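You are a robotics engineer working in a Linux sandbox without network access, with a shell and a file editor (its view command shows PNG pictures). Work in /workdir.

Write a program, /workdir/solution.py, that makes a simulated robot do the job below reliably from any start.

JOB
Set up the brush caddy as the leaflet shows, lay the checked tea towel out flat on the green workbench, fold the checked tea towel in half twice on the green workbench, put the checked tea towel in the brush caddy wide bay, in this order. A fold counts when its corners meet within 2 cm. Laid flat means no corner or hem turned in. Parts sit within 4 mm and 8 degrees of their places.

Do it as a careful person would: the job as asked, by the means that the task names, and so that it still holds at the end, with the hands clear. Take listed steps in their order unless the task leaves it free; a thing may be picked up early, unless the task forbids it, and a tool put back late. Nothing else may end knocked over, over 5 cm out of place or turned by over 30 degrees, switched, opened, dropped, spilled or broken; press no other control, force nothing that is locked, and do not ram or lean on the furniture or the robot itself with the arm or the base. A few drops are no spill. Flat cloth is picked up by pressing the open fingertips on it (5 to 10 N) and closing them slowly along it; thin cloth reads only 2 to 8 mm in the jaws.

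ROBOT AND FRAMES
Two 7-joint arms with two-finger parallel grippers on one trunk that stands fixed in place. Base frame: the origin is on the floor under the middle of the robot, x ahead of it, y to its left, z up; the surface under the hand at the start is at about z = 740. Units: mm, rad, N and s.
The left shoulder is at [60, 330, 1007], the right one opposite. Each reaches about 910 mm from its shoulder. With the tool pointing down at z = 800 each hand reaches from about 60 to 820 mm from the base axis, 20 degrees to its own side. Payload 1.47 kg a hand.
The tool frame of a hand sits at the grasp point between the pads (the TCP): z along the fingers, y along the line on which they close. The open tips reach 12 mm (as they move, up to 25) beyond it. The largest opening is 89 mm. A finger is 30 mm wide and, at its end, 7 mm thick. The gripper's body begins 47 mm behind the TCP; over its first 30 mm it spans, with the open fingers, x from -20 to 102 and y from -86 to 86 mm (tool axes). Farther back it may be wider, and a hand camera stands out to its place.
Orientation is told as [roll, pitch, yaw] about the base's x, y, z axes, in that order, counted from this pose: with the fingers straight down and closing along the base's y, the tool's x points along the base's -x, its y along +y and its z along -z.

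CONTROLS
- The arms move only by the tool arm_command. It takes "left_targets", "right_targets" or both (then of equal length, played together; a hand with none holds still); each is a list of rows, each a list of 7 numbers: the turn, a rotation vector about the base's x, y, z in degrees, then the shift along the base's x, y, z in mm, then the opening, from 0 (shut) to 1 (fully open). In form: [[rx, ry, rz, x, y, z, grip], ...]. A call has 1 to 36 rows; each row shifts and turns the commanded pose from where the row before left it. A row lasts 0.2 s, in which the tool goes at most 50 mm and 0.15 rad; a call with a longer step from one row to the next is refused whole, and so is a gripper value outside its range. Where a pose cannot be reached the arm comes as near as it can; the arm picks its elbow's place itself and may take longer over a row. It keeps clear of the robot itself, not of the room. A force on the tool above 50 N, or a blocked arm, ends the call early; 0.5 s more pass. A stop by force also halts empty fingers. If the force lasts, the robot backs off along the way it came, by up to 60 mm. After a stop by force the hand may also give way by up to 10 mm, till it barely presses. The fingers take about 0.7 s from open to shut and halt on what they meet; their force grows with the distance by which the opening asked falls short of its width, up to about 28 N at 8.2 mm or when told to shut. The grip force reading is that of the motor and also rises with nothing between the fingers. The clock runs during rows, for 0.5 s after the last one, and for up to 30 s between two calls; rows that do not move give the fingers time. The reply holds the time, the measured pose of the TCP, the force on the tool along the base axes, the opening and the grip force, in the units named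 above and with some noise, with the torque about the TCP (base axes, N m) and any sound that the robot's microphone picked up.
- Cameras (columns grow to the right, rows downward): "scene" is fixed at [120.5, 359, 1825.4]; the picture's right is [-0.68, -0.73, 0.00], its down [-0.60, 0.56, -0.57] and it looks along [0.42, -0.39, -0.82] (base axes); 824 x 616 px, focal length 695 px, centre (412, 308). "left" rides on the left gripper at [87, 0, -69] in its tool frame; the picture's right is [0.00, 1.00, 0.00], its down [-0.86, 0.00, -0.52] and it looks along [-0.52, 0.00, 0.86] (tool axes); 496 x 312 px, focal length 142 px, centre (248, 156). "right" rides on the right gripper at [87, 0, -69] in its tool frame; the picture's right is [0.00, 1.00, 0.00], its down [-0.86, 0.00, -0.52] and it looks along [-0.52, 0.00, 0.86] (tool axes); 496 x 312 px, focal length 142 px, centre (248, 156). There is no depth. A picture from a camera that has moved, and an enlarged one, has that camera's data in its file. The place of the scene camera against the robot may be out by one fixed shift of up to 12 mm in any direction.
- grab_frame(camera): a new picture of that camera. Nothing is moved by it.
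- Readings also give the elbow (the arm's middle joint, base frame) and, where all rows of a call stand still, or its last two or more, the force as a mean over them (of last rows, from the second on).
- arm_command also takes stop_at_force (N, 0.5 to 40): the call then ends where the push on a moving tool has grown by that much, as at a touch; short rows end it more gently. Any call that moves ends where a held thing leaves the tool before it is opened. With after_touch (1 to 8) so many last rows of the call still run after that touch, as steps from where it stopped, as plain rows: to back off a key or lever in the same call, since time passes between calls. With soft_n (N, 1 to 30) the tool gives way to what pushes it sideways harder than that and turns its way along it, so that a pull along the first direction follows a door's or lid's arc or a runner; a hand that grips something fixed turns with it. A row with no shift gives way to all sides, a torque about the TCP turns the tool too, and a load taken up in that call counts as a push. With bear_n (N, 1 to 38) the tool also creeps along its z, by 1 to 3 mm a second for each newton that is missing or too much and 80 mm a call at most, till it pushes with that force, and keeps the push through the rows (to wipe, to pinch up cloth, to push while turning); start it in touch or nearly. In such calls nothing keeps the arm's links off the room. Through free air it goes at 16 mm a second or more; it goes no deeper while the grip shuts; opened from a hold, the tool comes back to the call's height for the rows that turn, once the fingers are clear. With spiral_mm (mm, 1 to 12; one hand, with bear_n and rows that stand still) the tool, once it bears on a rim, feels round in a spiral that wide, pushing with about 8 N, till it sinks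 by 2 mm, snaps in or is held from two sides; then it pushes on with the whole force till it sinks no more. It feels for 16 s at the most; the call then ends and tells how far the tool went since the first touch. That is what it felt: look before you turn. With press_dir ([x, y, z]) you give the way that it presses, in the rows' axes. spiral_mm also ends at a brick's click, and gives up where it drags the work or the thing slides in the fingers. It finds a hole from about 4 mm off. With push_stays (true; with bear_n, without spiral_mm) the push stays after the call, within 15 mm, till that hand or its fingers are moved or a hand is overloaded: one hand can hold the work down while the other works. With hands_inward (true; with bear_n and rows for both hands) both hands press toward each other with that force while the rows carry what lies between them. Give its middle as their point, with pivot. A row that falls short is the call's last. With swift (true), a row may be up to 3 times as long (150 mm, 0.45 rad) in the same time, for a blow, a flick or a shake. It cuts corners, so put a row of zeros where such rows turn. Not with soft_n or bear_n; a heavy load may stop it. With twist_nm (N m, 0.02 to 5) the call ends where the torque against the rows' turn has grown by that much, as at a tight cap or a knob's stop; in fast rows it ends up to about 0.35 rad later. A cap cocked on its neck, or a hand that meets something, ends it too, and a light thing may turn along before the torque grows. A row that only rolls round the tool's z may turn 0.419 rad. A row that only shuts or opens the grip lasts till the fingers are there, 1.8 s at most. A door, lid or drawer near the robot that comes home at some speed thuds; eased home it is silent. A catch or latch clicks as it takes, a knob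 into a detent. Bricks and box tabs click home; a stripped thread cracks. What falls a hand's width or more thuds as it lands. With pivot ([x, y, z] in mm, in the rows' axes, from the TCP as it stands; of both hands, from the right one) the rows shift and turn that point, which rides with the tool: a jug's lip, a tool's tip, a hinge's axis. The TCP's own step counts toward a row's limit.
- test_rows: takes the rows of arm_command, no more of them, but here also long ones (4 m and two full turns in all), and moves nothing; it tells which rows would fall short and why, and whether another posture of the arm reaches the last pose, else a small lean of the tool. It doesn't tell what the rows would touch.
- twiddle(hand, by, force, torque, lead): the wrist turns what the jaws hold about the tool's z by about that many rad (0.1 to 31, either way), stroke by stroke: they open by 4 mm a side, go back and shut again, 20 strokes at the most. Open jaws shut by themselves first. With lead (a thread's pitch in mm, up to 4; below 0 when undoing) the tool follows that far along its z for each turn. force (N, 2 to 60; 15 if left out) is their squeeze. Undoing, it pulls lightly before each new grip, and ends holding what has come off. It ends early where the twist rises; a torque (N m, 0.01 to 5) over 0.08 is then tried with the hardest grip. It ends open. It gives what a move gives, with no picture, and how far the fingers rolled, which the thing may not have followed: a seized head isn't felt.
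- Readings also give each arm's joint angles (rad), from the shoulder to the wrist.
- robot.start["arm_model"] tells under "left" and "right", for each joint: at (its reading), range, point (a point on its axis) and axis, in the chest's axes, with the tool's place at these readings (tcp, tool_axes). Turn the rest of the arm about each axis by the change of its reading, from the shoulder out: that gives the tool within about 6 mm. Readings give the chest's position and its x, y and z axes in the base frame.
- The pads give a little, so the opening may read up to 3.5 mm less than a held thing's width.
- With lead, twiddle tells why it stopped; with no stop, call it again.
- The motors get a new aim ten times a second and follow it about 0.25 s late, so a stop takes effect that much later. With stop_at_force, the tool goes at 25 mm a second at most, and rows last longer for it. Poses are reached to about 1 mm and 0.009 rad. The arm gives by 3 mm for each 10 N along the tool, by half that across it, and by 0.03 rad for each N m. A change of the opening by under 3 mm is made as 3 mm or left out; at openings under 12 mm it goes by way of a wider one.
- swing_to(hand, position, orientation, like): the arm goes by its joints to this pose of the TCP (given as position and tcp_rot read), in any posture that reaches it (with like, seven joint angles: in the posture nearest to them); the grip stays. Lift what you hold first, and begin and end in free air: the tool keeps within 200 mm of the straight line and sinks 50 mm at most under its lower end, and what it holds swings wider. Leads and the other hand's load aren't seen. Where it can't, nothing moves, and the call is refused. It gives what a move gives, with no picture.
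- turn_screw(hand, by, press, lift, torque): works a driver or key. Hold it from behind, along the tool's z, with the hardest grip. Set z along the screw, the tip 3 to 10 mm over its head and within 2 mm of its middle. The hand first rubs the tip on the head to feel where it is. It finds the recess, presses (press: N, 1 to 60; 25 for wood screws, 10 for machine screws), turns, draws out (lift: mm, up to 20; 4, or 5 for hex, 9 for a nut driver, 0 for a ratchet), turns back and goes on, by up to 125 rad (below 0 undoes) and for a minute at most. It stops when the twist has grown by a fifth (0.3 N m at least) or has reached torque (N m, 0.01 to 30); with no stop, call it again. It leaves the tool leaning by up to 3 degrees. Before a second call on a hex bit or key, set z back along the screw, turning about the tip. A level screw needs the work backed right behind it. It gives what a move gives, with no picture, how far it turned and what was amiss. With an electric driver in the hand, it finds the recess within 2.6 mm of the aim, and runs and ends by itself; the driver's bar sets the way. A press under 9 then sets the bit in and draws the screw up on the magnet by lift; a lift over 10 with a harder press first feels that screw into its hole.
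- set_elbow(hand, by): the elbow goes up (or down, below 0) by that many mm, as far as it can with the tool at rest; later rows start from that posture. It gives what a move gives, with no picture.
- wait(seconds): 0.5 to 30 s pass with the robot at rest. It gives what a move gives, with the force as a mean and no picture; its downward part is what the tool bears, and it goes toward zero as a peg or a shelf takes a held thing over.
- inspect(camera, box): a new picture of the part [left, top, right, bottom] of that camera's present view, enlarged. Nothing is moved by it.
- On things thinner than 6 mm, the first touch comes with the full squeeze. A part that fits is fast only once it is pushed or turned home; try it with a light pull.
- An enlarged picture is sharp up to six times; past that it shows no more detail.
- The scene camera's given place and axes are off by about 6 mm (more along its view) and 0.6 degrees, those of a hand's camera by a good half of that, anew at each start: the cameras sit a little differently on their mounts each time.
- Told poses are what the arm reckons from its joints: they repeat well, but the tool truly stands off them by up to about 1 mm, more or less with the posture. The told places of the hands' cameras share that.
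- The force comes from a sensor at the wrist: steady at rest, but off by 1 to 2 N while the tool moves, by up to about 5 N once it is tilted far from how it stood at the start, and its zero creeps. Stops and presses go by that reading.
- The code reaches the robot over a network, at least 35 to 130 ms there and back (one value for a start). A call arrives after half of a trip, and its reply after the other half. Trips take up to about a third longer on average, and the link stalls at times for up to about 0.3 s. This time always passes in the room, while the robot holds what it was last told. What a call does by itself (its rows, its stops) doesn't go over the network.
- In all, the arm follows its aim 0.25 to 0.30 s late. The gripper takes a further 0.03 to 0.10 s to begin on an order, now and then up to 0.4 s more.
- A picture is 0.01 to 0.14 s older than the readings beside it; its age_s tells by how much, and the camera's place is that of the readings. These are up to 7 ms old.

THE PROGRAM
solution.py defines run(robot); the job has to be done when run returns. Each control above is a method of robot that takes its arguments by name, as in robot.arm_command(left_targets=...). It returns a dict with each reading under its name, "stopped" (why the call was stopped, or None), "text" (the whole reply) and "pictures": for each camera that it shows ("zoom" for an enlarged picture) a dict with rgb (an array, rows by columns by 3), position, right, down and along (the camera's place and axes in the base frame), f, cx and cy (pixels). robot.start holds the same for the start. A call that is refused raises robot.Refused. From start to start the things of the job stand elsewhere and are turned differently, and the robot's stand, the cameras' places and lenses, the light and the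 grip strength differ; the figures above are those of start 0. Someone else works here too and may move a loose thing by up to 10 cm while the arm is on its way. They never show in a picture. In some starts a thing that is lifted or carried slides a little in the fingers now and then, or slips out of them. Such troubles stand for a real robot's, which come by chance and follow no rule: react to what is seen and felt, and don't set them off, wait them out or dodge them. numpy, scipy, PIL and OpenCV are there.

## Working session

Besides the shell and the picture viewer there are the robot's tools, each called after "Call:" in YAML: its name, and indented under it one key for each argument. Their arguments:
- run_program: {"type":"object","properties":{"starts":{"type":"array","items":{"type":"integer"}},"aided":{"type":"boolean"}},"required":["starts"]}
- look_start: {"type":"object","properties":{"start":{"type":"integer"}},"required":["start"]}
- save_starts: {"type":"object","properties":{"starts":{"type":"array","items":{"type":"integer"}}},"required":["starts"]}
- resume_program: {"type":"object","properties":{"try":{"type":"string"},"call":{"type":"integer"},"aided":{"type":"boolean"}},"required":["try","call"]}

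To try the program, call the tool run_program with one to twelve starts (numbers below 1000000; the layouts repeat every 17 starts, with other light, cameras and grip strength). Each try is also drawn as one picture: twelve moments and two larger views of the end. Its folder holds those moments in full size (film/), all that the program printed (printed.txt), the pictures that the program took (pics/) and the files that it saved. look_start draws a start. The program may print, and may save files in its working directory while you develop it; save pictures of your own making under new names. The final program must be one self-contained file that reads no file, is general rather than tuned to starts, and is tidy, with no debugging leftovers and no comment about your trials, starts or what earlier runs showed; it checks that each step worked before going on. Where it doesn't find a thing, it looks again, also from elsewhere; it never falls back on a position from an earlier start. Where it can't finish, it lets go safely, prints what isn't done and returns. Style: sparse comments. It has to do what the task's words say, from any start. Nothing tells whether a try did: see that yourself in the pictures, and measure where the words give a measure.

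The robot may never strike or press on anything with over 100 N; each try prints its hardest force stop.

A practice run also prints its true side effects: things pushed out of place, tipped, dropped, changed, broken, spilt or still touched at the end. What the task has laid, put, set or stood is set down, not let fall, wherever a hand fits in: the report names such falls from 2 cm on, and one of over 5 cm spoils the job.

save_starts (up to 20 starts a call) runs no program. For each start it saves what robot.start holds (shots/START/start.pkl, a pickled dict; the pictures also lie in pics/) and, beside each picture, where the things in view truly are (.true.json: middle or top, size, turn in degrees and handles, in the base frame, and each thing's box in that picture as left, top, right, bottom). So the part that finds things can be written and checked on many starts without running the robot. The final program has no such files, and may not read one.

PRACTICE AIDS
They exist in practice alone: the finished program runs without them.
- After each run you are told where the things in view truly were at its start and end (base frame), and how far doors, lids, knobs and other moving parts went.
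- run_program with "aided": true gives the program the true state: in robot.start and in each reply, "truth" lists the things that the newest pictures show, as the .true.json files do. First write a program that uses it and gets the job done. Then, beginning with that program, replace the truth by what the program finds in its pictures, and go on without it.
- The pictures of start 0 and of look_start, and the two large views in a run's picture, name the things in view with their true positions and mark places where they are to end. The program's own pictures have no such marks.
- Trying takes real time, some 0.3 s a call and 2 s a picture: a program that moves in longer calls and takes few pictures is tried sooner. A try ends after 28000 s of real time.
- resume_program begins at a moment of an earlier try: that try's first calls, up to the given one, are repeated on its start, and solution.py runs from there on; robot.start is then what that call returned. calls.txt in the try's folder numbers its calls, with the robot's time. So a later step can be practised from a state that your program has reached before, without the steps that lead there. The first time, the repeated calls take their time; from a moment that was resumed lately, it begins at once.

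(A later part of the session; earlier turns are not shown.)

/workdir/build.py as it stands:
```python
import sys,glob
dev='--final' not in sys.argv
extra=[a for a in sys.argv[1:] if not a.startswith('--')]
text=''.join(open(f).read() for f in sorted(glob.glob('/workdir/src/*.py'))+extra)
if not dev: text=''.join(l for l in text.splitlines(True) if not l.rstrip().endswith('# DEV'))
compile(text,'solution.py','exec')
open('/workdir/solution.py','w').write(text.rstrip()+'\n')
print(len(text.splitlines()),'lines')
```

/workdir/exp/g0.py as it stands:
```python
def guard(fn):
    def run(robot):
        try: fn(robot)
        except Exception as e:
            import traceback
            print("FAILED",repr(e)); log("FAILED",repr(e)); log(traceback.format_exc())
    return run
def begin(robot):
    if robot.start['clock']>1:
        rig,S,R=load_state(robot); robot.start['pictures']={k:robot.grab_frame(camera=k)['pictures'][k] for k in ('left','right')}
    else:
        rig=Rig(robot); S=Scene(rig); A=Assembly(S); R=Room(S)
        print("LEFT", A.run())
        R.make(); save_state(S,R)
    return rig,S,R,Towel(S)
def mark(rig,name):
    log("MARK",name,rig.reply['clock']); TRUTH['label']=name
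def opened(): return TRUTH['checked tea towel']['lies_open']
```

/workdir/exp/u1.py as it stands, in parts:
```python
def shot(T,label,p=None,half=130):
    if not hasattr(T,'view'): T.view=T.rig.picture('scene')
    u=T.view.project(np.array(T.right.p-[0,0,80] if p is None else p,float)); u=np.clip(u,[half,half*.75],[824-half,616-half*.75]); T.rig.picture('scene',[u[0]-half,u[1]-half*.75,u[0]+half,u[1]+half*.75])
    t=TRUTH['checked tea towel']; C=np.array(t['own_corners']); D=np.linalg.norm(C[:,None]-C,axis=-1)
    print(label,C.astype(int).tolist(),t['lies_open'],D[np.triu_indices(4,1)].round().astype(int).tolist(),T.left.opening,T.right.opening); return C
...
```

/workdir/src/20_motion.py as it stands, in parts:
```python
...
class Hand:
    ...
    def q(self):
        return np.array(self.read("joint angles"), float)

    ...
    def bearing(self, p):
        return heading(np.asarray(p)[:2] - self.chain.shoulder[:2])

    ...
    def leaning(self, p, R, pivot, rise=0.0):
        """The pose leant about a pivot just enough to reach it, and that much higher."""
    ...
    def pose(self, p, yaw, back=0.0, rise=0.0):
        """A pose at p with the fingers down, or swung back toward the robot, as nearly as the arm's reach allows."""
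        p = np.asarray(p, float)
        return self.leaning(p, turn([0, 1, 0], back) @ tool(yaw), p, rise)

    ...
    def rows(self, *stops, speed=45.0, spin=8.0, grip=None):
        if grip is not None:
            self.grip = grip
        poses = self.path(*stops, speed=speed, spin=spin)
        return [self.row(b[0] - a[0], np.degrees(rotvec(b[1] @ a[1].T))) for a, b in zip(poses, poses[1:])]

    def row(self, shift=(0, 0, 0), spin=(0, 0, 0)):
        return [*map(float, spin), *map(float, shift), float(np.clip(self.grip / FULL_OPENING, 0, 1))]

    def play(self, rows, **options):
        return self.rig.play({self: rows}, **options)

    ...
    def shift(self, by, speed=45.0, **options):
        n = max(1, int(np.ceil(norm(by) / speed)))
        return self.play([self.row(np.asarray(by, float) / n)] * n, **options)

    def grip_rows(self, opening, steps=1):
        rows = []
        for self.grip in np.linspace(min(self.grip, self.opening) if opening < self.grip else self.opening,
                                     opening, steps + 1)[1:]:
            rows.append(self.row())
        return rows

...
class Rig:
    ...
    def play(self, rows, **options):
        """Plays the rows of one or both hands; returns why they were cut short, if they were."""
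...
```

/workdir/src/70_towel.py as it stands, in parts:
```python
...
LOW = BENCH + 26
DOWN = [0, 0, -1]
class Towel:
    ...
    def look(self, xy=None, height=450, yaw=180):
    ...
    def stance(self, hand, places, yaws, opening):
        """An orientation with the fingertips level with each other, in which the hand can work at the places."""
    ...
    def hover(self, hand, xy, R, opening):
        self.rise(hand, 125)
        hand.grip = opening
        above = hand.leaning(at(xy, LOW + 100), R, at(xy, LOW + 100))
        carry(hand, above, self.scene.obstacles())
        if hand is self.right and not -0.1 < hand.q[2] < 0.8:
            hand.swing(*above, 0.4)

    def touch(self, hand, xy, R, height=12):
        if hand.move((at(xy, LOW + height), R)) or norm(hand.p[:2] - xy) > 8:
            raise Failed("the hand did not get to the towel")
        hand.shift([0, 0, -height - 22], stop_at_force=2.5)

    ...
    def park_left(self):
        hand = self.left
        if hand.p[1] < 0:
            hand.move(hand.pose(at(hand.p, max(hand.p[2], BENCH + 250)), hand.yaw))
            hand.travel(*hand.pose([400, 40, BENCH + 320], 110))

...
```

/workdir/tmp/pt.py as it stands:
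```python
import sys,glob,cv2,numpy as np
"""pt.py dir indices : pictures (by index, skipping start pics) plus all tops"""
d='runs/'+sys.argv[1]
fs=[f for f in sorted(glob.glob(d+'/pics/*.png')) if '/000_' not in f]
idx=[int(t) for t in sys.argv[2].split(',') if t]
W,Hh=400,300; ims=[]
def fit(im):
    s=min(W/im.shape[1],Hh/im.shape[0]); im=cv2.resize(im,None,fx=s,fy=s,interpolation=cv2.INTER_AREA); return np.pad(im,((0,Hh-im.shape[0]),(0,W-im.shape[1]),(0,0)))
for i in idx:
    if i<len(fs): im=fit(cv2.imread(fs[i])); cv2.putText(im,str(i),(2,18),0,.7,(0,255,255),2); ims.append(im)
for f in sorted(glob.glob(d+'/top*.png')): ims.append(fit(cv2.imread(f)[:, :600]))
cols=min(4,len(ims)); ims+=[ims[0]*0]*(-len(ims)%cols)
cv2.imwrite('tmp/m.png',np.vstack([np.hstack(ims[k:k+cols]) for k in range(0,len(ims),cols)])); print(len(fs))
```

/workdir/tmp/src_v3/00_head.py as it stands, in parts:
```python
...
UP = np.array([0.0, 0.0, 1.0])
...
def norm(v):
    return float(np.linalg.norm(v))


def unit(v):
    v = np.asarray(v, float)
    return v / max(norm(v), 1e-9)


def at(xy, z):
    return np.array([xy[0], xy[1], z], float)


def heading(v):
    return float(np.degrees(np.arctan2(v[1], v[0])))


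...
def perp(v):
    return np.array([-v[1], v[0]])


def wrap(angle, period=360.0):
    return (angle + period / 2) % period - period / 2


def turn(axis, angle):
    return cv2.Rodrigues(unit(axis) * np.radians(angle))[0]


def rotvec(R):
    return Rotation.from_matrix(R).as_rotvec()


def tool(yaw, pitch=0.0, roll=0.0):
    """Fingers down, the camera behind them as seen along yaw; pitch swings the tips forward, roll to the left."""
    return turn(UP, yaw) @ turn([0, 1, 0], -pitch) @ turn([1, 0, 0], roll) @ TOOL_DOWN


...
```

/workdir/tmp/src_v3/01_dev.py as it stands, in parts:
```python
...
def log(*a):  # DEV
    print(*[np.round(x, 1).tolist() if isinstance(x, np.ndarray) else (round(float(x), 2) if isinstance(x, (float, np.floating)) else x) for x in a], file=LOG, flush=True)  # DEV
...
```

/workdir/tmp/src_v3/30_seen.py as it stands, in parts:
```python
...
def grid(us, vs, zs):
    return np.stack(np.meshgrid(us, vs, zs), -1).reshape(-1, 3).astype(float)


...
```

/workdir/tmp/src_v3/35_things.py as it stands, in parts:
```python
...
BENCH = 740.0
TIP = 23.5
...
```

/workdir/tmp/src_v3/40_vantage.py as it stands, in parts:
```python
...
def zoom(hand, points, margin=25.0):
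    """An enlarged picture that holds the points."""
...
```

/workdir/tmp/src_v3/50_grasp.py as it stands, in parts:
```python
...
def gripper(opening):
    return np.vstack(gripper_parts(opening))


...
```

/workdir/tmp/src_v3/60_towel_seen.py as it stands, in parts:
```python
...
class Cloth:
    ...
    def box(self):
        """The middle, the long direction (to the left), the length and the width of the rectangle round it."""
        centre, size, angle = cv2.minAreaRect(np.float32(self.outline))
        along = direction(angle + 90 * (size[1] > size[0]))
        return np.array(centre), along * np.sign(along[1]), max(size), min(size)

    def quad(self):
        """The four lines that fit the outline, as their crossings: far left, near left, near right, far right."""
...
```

View /workdir/tmp/m.png

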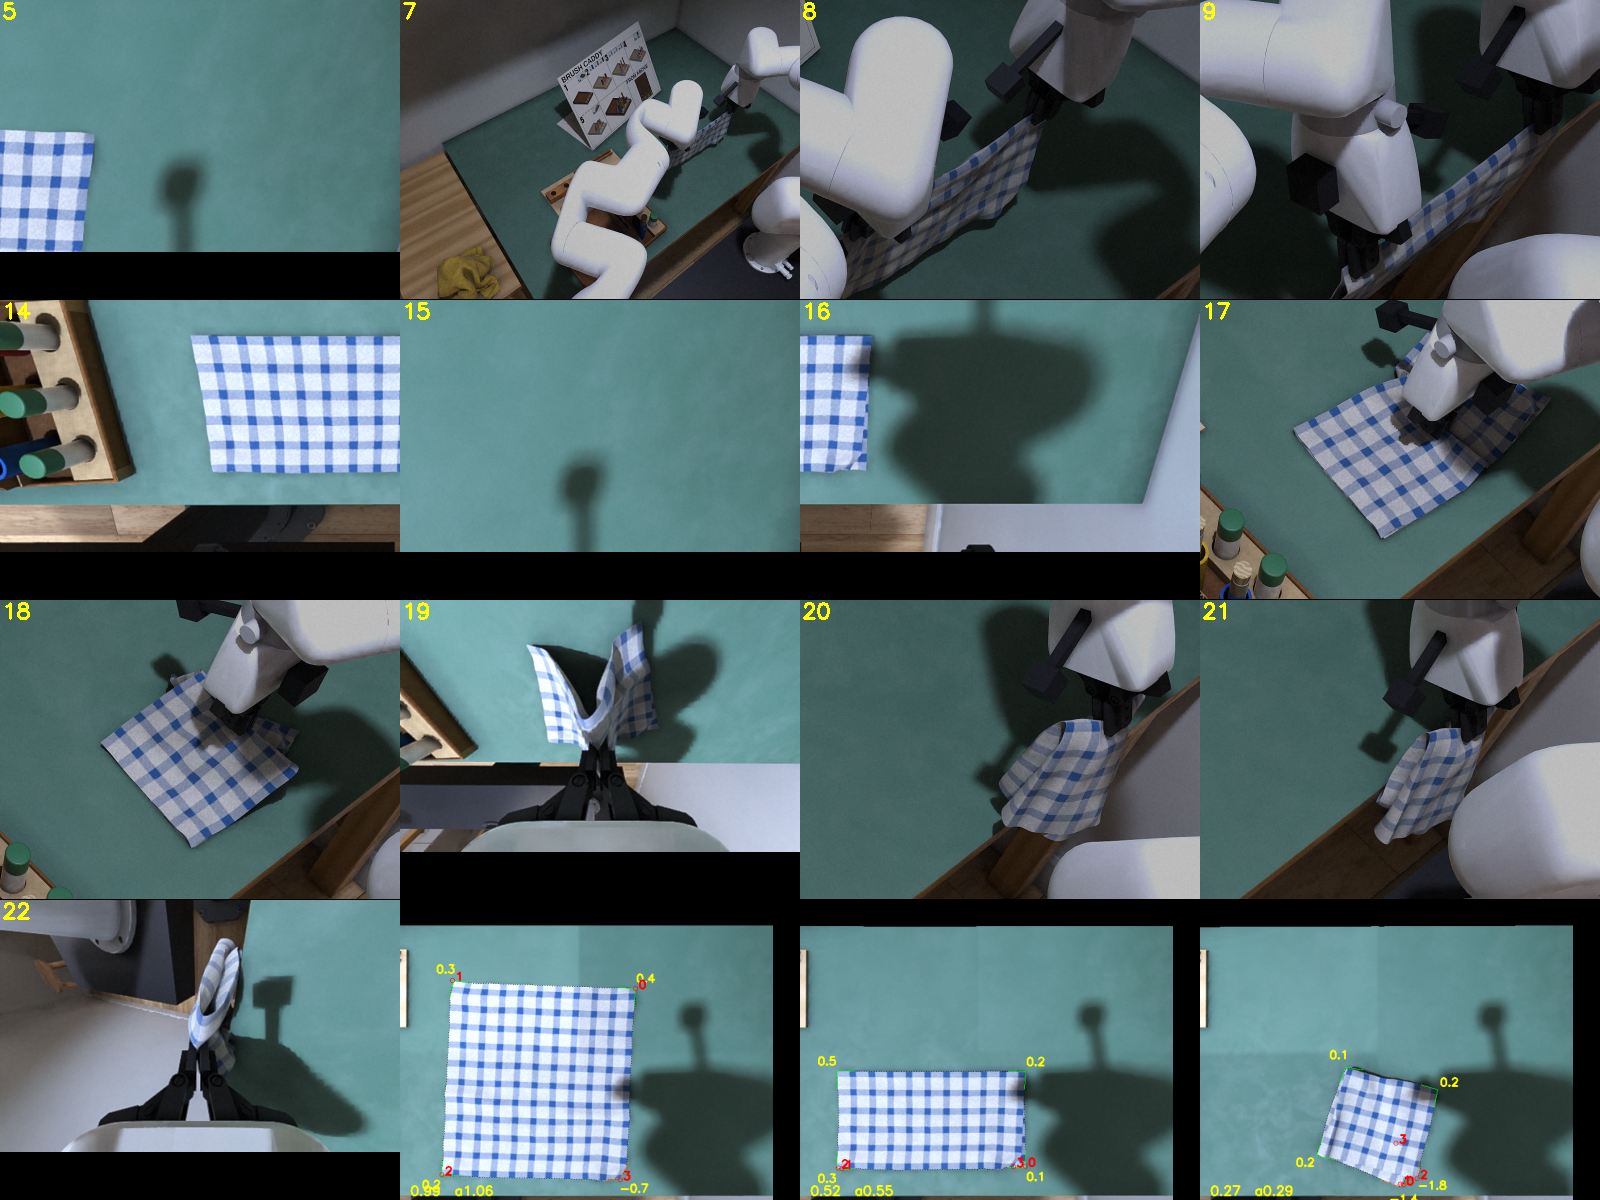

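```bash
cd /workdir && grep -n "inspect" runs/073_start8/calls.txt | tail -30 | tr '\n' ';'; cat >> exp/u1.py <<'E'

def spin(T,a,b,angle,shift):
    L,H=T.left,T.right; c=(a+b)/2; n=20; rows={}
    for h,p,yaw in ((L,a,135-angle/2),(H,b,225-angle/2)):
        P=[c+shift*s+turn(UP,angle*s)[:2,:2]@(p-c) for s in np.arange(n+1)/n]
        poses=[h.pose(at(q,LOW),yaw+angle*k/n) for k,q in enumerate(P)]
        T.hover(h,p,poses[0][1],0); T.touch(h,p,poses[0][1],25)
        rows[h]=[h.row()]+[h.row(y[0]-x[0],np.degrees(rotvec(y[1]@x[1].T))) for x,y in zip(poses,poses[1:])]+[h.row()]
    T.rig.play(rows,bear_n=4,press_dir=DOWN); T.rig.play({h:h.rows(h.p+25*UP,h.pose(h.p+100*UP,h.yaw)) for h in (L,H)}); T.park_left()
def tips(h): return h.p+TIP*h.R[:,2]
def duet(T,frames,speed=25,spin=7,**options):
    hands=T.left,T.right; rows={h:[] for h in hands}; poses=[(h.p,h.R) for h in hands]
    for frame in frames:
        goals=[h.leaning(tip-TIP*R[:,2],R,tip) for h,(tip,R) in zip(hands,frame)]
        lean=[int(np.degrees(norm(rotvec(g[1]@f[1].T)))) for g,f in zip(goals,frame)]
        a,b=[p+gripper(0)@R.T for p,R in goals]; log("DUET",lean,np.linalg.norm(a[:,None]-b,axis=-1).min())
        steps=[(b[0]-a[0],np.degrees(rotvec(b[1]@a[1].T))) for a,b in zip(poses,goals)]
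        n=int(np.ceil(max(max(norm(s)/speed,norm(w)/spin,0.5) for s,w in steps)))
        for hand,(s,w) in zip(hands,steps): rows[hand]+=[hand.row(s/n,w/n)]*n
        poses=goals
    return T.rig.play(rows,**options)
def grab(T,H,xy,R,tries,lo=2.9,hi=4.5):
    low=TIP*R[:,2]+15*R[:,0]*np.sign(-R[2,0])*min(1,abs(R[2,0])*8); xy=xy-low[:2]
    T.hover(H,xy,R,tries[0][0])
    for o,f in tries:
        H.grip=o; T.touch(H,xy,R,20)
        H.play([H.row()]*2+H.grip_rows(0,int(o/7))+[H.row()],bear_n=f,press_dir=DOWN); a=H.opening; H.shift(8*UP); shot(T,'pinch %s %.1f'%((o,f),a))
        if lo<H.opening<hi: return True
        H.shift(-8*UP); H.play([H.row()]+H.grip_rows(o,int(o/9))+[H.row()],bear_n=f,press_dir=DOWN); H.shift(30*UP)
def fold2b(T,cl):
    L,H=T.left,T.right; q=cl.quad(); left,right=(q[0]+q[1])/2,(q[2]+q[3])/2; aside=unit(left-right); print(q.round().tolist())
    pl,pr=-24,10
    if not grab(T,H,right+22*aside,tool(heading(aside),pr),[(50,9),(50,9),(56,11),(50,9)]): return
    if not grab(T,L,left-22*aside-0*aside,tool(heading(aside),pl),[(50,9),(50,9),(56,11),(50,9)],2.2,9): return
    half=norm(tips(L)-tips(H))/2; print('span',2*half)
    def pair(x,z,b=0): return [(np.array([x,-400+s*half,BENCH+z]),turn([0,1,0],b)@tool(90,p)) for s,p in ((1,pl),(-1,pr))]
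    e=T.scene.front-26; x=(tips(L)[0]+tips(H)[0])/2
    duet(T,[[(tips(h)+60*UP,h.R) for h in (L,H)],pair(x,165)]); shot(T,'hung')
    duet(T,[pair(e+60,165,20),pair(e,165,25)]); shot(T,'out')
    duet(T,[pair(e,70,25)]); shot(T,'down')
    duet(T,[pair(e+70,35,15),pair(T.home[0]+135,18,10),pair(T.home[0]+148,9,10)]); shot(T,'laid')
    T.rig.play({h:h.grip_rows(36,3)+h.rows(h.p-25*h.R[:,2],h.p+110*UP) for h in (L,H)}); T.park_left(); shot(T,'fold2')
E
cat > exp/h1.py <<'E'
@guard
def run(robot):
    rig,S,R,T=begin(robot)
    cl=T.look(); c,along,_,_=cl.box(); d=100*along-52*perp(along)
    spin(T,c+d,c-d,90-wrap(heading(along)-90),np.array([T.home[0]+155,-400])-c); shot(T,'spun')
    cl=T.look(); fold2b(T,cl); T.look()
E
python3 build.py exp/g0.py exp/h0.py exp/u1.py exp/h1.py
```

```text
429:429 659.4 s inspect;430:430 659.5 s inspect;443:443 684.4 s inspect;446:446 687.5 s inspect;447:447 687.5 s inspect;448:448 687.5 s inspect;449:449 687.6 s inspect;453:453 688.6 s inspect;454:454 688.6 s inspect;455:455 688.7 s inspect;456:456 688.7 s inspect;474:474 719.5 s inspect;476:476 722.1 s inspect;478:478 724.0 s inspect;480:480 726.9 s inspect;484:484 733.0 s inspect;487:487 737.1 s inspect;488:488 737.1 s inspect;489:489 737.2 s inspect;490:490 737.2 s inspect;498:498 748.4 s inspect;500:500 749.9 s inspect;503:503 756.8 s inspect;505:505 758.7 s inspect;508:508 761.8 s inspect;511:511 765.4 s inspect;514:514 770.1 s inspect;515:515 770.2 s inspect;516:516 770.2 s inspect;517:517 770.3 s inspect;2324 lines
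```

Call:
resume_program:
  try: "073_start8"
  call: 490
  aided: true

```text
start 8: the program ran to its end; ended at 873 s after 85 calls; force stops 0; side effects: none; picture: runs/074_start8/film.png
truly, at the start (base frame, mm): brush caddy middle [382.0, -82.0, 760.0], turned -86.0 degrees; caddy handle middle [631.0, -110.0, 791.0], turned -90.0 degrees; red tube middle [543.0, 17.0, 783.0], turned -90.0 degrees; red stencil brush middle [597.0, -33.0, 811.0], turned -90.0 degrees; paste stick middle [589.0, -85.0, 787.0], turned 156.0 degrees; yellow tube middle [543.0, -33.0, 783.0], turned -90.0 degrees; yellow stencil brush middle [597.0, 67.0, 811.0], turned -90.0 degrees; paste stick middle [553.0, -138.0, 787.0], turned -90.0 degrees; blue tube middle [703.0, 74.0, 754.0], turned -96.0 degrees; blue stencil brush middle [597.0, 17.0, 811.0], turned -90.0 degrees; paste stick middle [567.0, -261.0, 781.0], turned 5.0 degrees; checked tea towel middle [468.0, -439.0, 761.0], its own corners [[432.0, -319.0, 741.0], [421.0, -436.0, 741.0], [453.0, -550.0, 741.0], [480.0, -382.0, 742.0]], 20% lying open; green workbench top [648.0, -298.0, 740.0], turned -90.0 degrees; brush caddy wide bay top [379.0, -27.0, 748.0], turned -86.0 degrees; small yellow t-shirt middle [519.0, 437.0, 772.0], its own corners (two of the hem, then the upper outer ends) [[428.0, 407.0, 746.0], [515.0, 399.0, 742.0], [593.0, 366.0, 743.0], [487.0, 532.0, 741.0]], the middle of its top edge [608.0, 483.0, 747.0], 23% lying open; brush board middle [583.0, -58.0, 758.0], turned -90.0 degrees
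truly, at the end (base frame, mm): brush caddy middle [380.0, 19.0, 760.0], turned -87.0 degrees; caddy handle middle [382.0, -28.0, 793.0], turned -177.0 degrees; red tube middle [444.0, -55.0, 785.0], turned 137.0 degrees; red stencil brush middle [440.0, -55.0, 827.0], turned -75.0 degrees; paste stick middle [326.0, -108.0, 789.0], turned 81.0 degrees; yellow tube middle [384.0, -57.0, 785.0], turned -14.0 degrees; yellow stencil brush middle [382.0, -53.0, 827.0], turned -120.0 degrees; paste stick middle [448.0, -102.0, 789.0], turned -165.0 degrees; blue tube middle [324.0, -60.0, 785.0], turned -145.0 degrees; blue stencil brush middle [321.0, -57.0, 827.0], turned -106.0 degrees; paste stick middle [386.0, -106.0, 789.0], turned -85.0 degrees; checked tea towel middle [379.0, -418.0, 746.0], its own corners [[317.0, -501.0, 741.0], [316.0, -504.0, 744.0], [317.0, -508.0, 745.0], [324.0, -483.0, 741.0]], 26% lying open; green workbench top [648.0, -298.0, 740.0], turned -90.0 degrees; brush caddy wide bay top [377.0, 73.0, 748.0], turned -87.0 degrees; brush board middle [583.0, -41.0, 758.0], turned -90.0 degrees
spun [[590, -476, 751], [294, -476, 743], [289, -475, 744], [573, -476, 744]] 0.52 [296, 301, 18, 5, 279, 284] 0.0 0.0
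[[588.0, -326.0], [290.0, -319.0], [288.0, -478.0], [589.0, -479.0]]
pinch (50, 9) 8.4 [[565, -491, 750], [314, -489, 742], [311, -490, 744], [548, -489, 744]] 0.46 [251, 254, 18, 4, 234, 237] 0.0 5.5
pinch (50, 9) 3.6 [[552, -502, 749], [326, -503, 742], [323, -504, 744], [535, -499, 743]] 0.45 [226, 229, 18, 4, 209, 212] 0.0 3.6
pinch (50, 9) 10.8 [[555, -496, 746], [324, -498, 742], [321, -499, 744], [536, -493, 743]] 0.42 [231, 234, 19, 4, 212, 215] 10.3 3.6
pinch (50, 9) 7.6 [[553, -502, 748], [323, -496, 742], [321, -497, 744], [535, -498, 743]] 0.42 [230, 232, 19, 3, 212, 214] 1.9 3.6
pinch (56, 11) 7.2 [[555, -499, 745], [320, -481, 743], [319, -476, 744], [537, -492, 743]] 0.37 [236, 237, 19, 5, 217, 219] 2.9 3.6
span 84.45415838600302
hung [[461, -496, 790], [424, -494, 788], [425, -499, 788], [448, -484, 800]] 0.09 [37, 36, 20, 5, 29, 30] 2.9 3.6
out [[253, -493, 791], [215, -492, 788], [209, -502, 794], [238, -482, 800]] 0.1 [38, 45, 21, 13, 28, 36] 2.9 3.6
down [[246, -492, 693], [202, -491, 694], [207, -500, 697], [232, -476, 700]] 0.09 [44, 40, 22, 11, 34, 35] 2.9 3.6
laid [[319, -501, 741], [318, -504, 743], [318, -507, 744], [324, -482, 741]] 0.23 [4, 7, 20, 3, 23, 26] 3.6 4.0
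fold2 [[317, -501, 741], [316, -504, 744], [317, -508, 745], [324, -483, 741]] 0.26 [4, 8, 19, 4, 23, 26] 35.5 36.0
```

```bash
cd /workdir; python3 tmp/pt.py 074_start8 12,13,14,15,16,17,18,19,20,21,22,23,24; grep -n "leant\|meet\|DUET" runs/074_start8/log.txt | cut -c1-200 | tail -12; grep -n "bear_n" runs/074_start8/log.txt | cut -c1-170
```

```text
27
60:DUET [0, 0] 7.22
61:DUET [0, 0] 6.33
64:DUET [0, 0] 6.33
65:DUET [0, 0] 6.33
68:DUET [0, 0] 6.33
71:DUET [0, 0] 6.33
72:DUET [0, 0] 6.33
73:DUET [0, 0] 6.33
78:   . 866.1 rt502 l 3 [436.4, -348.6, 966.9] y92 l22 j3 0.2 F [0.5, -0.8, -0.1] g 35.5 0.1  left hand out of reach, approached as far as the arm can: row 3 (row 3: the arm would meet the other arm; 
14:   . 757.1 rt175 l 22 [340.7, -348.0, 766.3] y-179 l3 j3 0.0 F [0.4, 1.4, 4.0] g 0.0 20.1 {'bear_n': 4, 'press_dir': [0, 0, -1]} 
15:   . 757.1 rt175 r 22 [541.2, -451.7, 767.1] y-90 l0 j3 0.6 F [0.3, -0.7, 2.7] g 0.0 22.3 {'bear_n': 4, 'press_dir': [0, 0, -1]} 
30:   . 785.8 rt225 r 10 [442.5, -447.1, 769.5] y90 l10 j3 0.2 F [2.9, 0.0, 8.5] g 8.4 10.4 {'bear_n': 9, 'press_dir': [0, 0, -1]} 
33:   . 789.6 rt238 r 7 [439.6, -446.6, 766.0] y90 l10 j3 0.2 F [-0.8, 1.0, 8.7] g 51.1 1.5 {'bear_n': 9, 'press_dir': [0, 0, -1]} 
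37:   . 797.1 rt257 r 10 [439.3, -446.7, 768.5] y90 l10 j3 0.1 F [-1.5, 1.5, 9.8] g 3.6 28.1 {'bear_n': 9, 'press_dir': [0, 0, -1]} 
44:   . 813.9 rt309 l 10 [441.4, -349.8, 769.5] y90 l25 j3 0.2 F [0.8, 2.2, 8.2] g 10.8 27.0 {'bear_n': 9, 'press_dir': [0, 0, -1]} 
47:   . 818.6 rt328 l 7 [440.4, -350.0, 766.9] y90 l25 j3 0.2 F [-1.4, 4.4, 8.4] g 50.4 0.1 {'bear_n': 9, 'press_dir': [0, 0, -1]} 
51:   . 834.5 rt378 l 10 [442.1, -351.7, 769.8] y89 l26 j3 0.3 F [-1.2, 4.5, 9.2] g 7.6 4.5 {'bear_n': 9, 'press_dir': [0, 0, -1]} 
54:   . 839.7 rt397 l 7 [441.5, -351.4, 766.6] y89 l26 j3 0.3 F [-1.7, 5.3, 9.1] g 50.9 0.1 {'bear_n': 9, 'press_dir': [0, 0, -1]} 
58:   . 851.7 rt433 l 11 [439.5, -350.5, 770.8] y90 l25 j3 0.3 F [-2.5, 2.7, 10.4] g 7.2 3.8 {'bear_n': 11, 'press_dir': [0, 0, -1]} 
```

View /workdir/tmp/m.png

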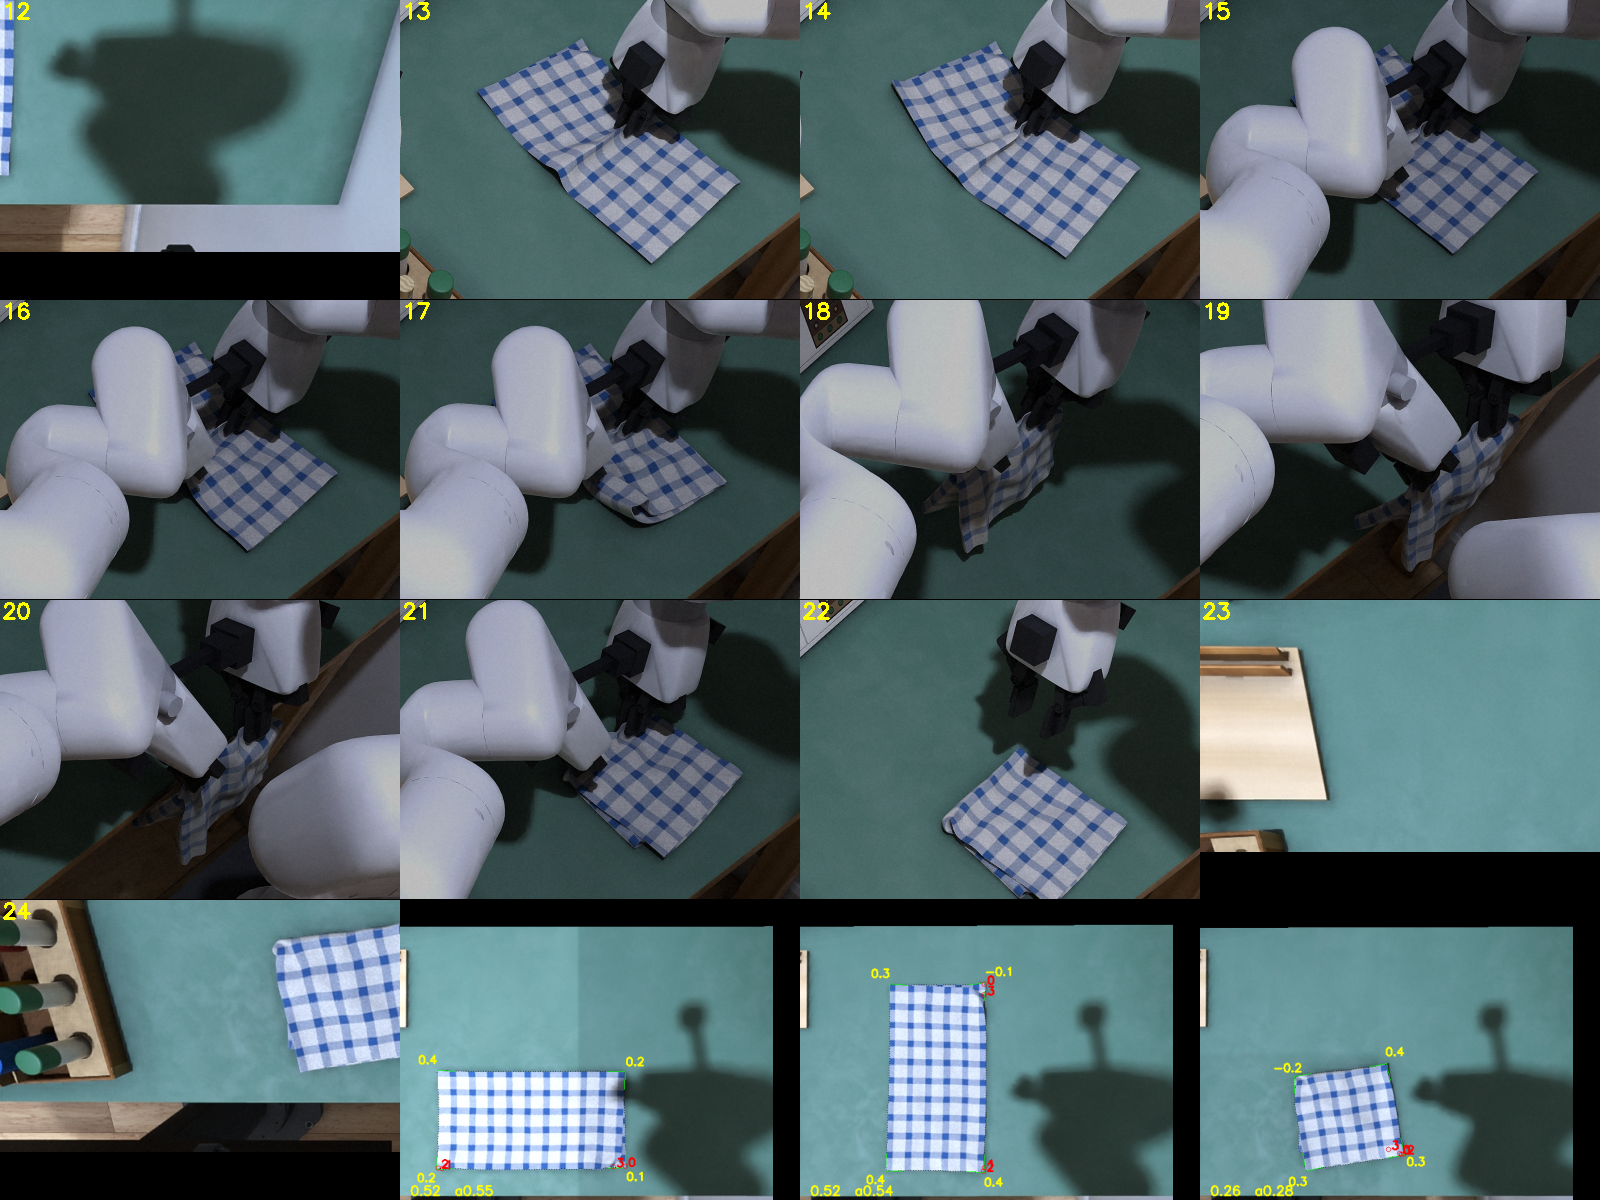

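```bash
cd /workdir && cat >> exp/u1.py <<'E'
def ease_up(T,corner,inward,by,span=70,at0=15):
    H=T.right; xy=corner+(at0+span/2)*inward
    yaws=sorted((heading(inward)+s for s in (-90,90)),key=lambda yaw:abs(wrap(yaw-H.bearing(xy)+180)))
    R=T.stance(H,[xy],yaws,span); T.hover(H,xy,R,span); T.touch(H,xy,R,25); pic=lambda: zoom(H,at(corner+25*inward,BENCH)+grid([-40,40],[-40,40],[0,20]),5)
    pic(); rows=[H.row()]*2; n=int(by/4)
    for H.grip in np.linspace(span,span-by,n+1)[1:]: rows.append(H.row(at(inward,0)*by/n/2))
    H.play(rows+[H.row()]*2,bear_n=5,press_dir=DOWN,push_stays=True); pic(); shot(T,'arched'); rows=[]
    for H.grip in np.linspace(span-by,span+2,n+1)[1:]: rows.append(H.row(-at(inward,0)*by/n/2))
    H.play(rows+[H.row()]*2,bear_n=4,press_dir=DOWN); H.shift(30*UP); pic(); return shot(T,'eased')
E
cat > exp/h1.py <<'E'
@guard
def run(robot):
    rig,S,R,T=begin(robot)
    C=shot(T,'start')[:,:2]; corner=C[0]+C[2]-C[1]; inward=unit(unit(C[0]-corner)+unit(C[2]-corner)); print(corner,(C[3]-corner)@inward)
    for by in (16,24,32):
        C=ease_up(T,corner,inward,by)[:,:2]; corner=C[0]+C[2]-C[1]; print(corner,(C[3]-corner)@inward)
    T.look()
E
python3 build.py exp/g0.py exp/h0.py exp/u1.py exp/h1.py
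```

```text
2334 lines
```

Call:
resume_program:
  try: "060_start8"
  call: 449
  aided: true

```text
start 8: the program ran to its end; ended at 729 s after 48 calls; force stops 0; side effects: none; picture: runs/075_start8/film.png
truly, at the start (base frame, mm): brush caddy middle [382.0, -82.0, 760.0], turned -86.0 degrees; caddy handle middle [631.0, -110.0, 791.0], turned -90.0 degrees; red tube middle [543.0, 17.0, 783.0], turned -90.0 degrees; red stencil brush middle [597.0, -33.0, 811.0], turned -90.0 degrees; paste stick middle [589.0, -85.0, 787.0], turned 156.0 degrees; yellow tube middle [543.0, -33.0, 783.0], turned -90.0 degrees; yellow stencil brush middle [597.0, 67.0, 811.0], turned -90.0 degrees; paste stick middle [553.0, -138.0, 787.0], turned -90.0 degrees; blue tube middle [703.0, 74.0, 754.0], turned -96.0 degrees; blue stencil brush middle [597.0, 17.0, 811.0], turned -90.0 degrees; paste stick middle [567.0, -261.0, 781.0], turned 5.0 degrees; checked tea towel middle [468.0, -439.0, 761.0], its own corners [[432.0, -319.0, 741.0], [421.0, -436.0, 741.0], [453.0, -550.0, 741.0], [480.0, -382.0, 742.0]], 20% lying open; green workbench top [648.0, -298.0, 740.0], turned -90.0 degrees; brush caddy wide bay top [379.0, -27.0, 748.0], turned -86.0 degrees; small yellow t-shirt middle [519.0, 437.0, 772.0], its own corners (two of the hem, then the upper outer ends) [[428.0, 407.0, 746.0], [515.0, 399.0, 742.0], [593.0, 366.0, 743.0], [487.0, 532.0, 741.0]], the middle of its top edge [608.0, 483.0, 747.0], 23% lying open; brush board middle [583.0, -58.0, 758.0], turned -90.0 degrees
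truly, at the end (base frame, mm): brush caddy middle [380.0, 19.0, 760.0], turned -87.0 degrees; caddy handle middle [382.0, -28.0, 793.0], turned -177.0 degrees; red tube middle [444.0, -55.0, 785.0], turned 137.0 degrees; red stencil brush middle [440.0, -55.0, 827.0], turned -75.0 degrees; paste stick middle [326.0, -108.0, 789.0], turned 81.0 degrees; yellow tube middle [384.0, -57.0, 785.0], turned -14.0 degrees; yellow stencil brush middle [382.0, -53.0, 827.0], turned -120.0 degrees; paste stick middle [448.0, -102.0, 789.0], turned -165.0 degrees; blue tube middle [324.0, -60.0, 785.0], turned -145.0 degrees; blue stencil brush middle [321.0, -57.0, 827.0], turned -106.0 degrees; paste stick middle [386.0, -106.0, 789.0], turned -85.0 degrees; checked tea towel middle [434.0, -403.0, 742.0], its own corners [[583.0, -559.0, 741.0], [595.0, -264.0, 741.0], [281.0, -253.0, 741.0], [311.0, -511.0, 741.0]], 97% lying open; green workbench top [648.0, -298.0, 740.0], turned -90.0 degrees; brush caddy wide bay top [377.0, 73.0, 748.0], turned -87.0 degrees; brush board middle [583.0, -41.0, 758.0], turned -90.0 degrees
start [[583, -559, 741], [596, -264, 741], [283, -247, 741], [275, -534, 741]] 0.99 [295, 433, 309, 313, 419, 287] 48.4 88.3
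[ 270. -542.] 9.077067507947142
arched [[583, -559, 741], [596, -264, 741], [283, -249, 741], [287, -525, 740]] 0.98 [295, 431, 298, 313, 404, 276] 48.4 53.5
eased [[583, -559, 741], [596, -264, 741], [283, -249, 741], [280, -529, 741]] 0.98 [295, 431, 304, 313, 412, 280] 48.4 72.5
[ 270. -544.] 17.482622119986193
arched [[583, -559, 741], [596, -264, 741], [282, -250, 741], [300, -515, 741]] 0.97 [295, 431, 286, 314, 388, 266] 48.4 45.1
eased [[583, -559, 741], [596, -264, 741], [282, -250, 741], [302, -515, 741]] 0.98 [295, 431, 284, 314, 387, 266] 48.4 72.5
[ 269. -545.] 44.59815152574663
arched [[583, -559, 741], [595, -264, 741], [281, -253, 741], [321, -505, 741]] 0.95 [295, 430, 268, 314, 365, 255] 48.4 37.6
eased [[583, -559, 741], [595, -264, 741], [281, -253, 741], [311, -511, 741]] 0.97 [295, 430, 276, 314, 376, 260] 48.4 71.5
[ 269. -548.] 55.9676776103316
```

```bash
cd /workdir; python3 tmp/pt.py 075_start8 5,6,8,10,11,13,15,16,18
```

```text
24
```

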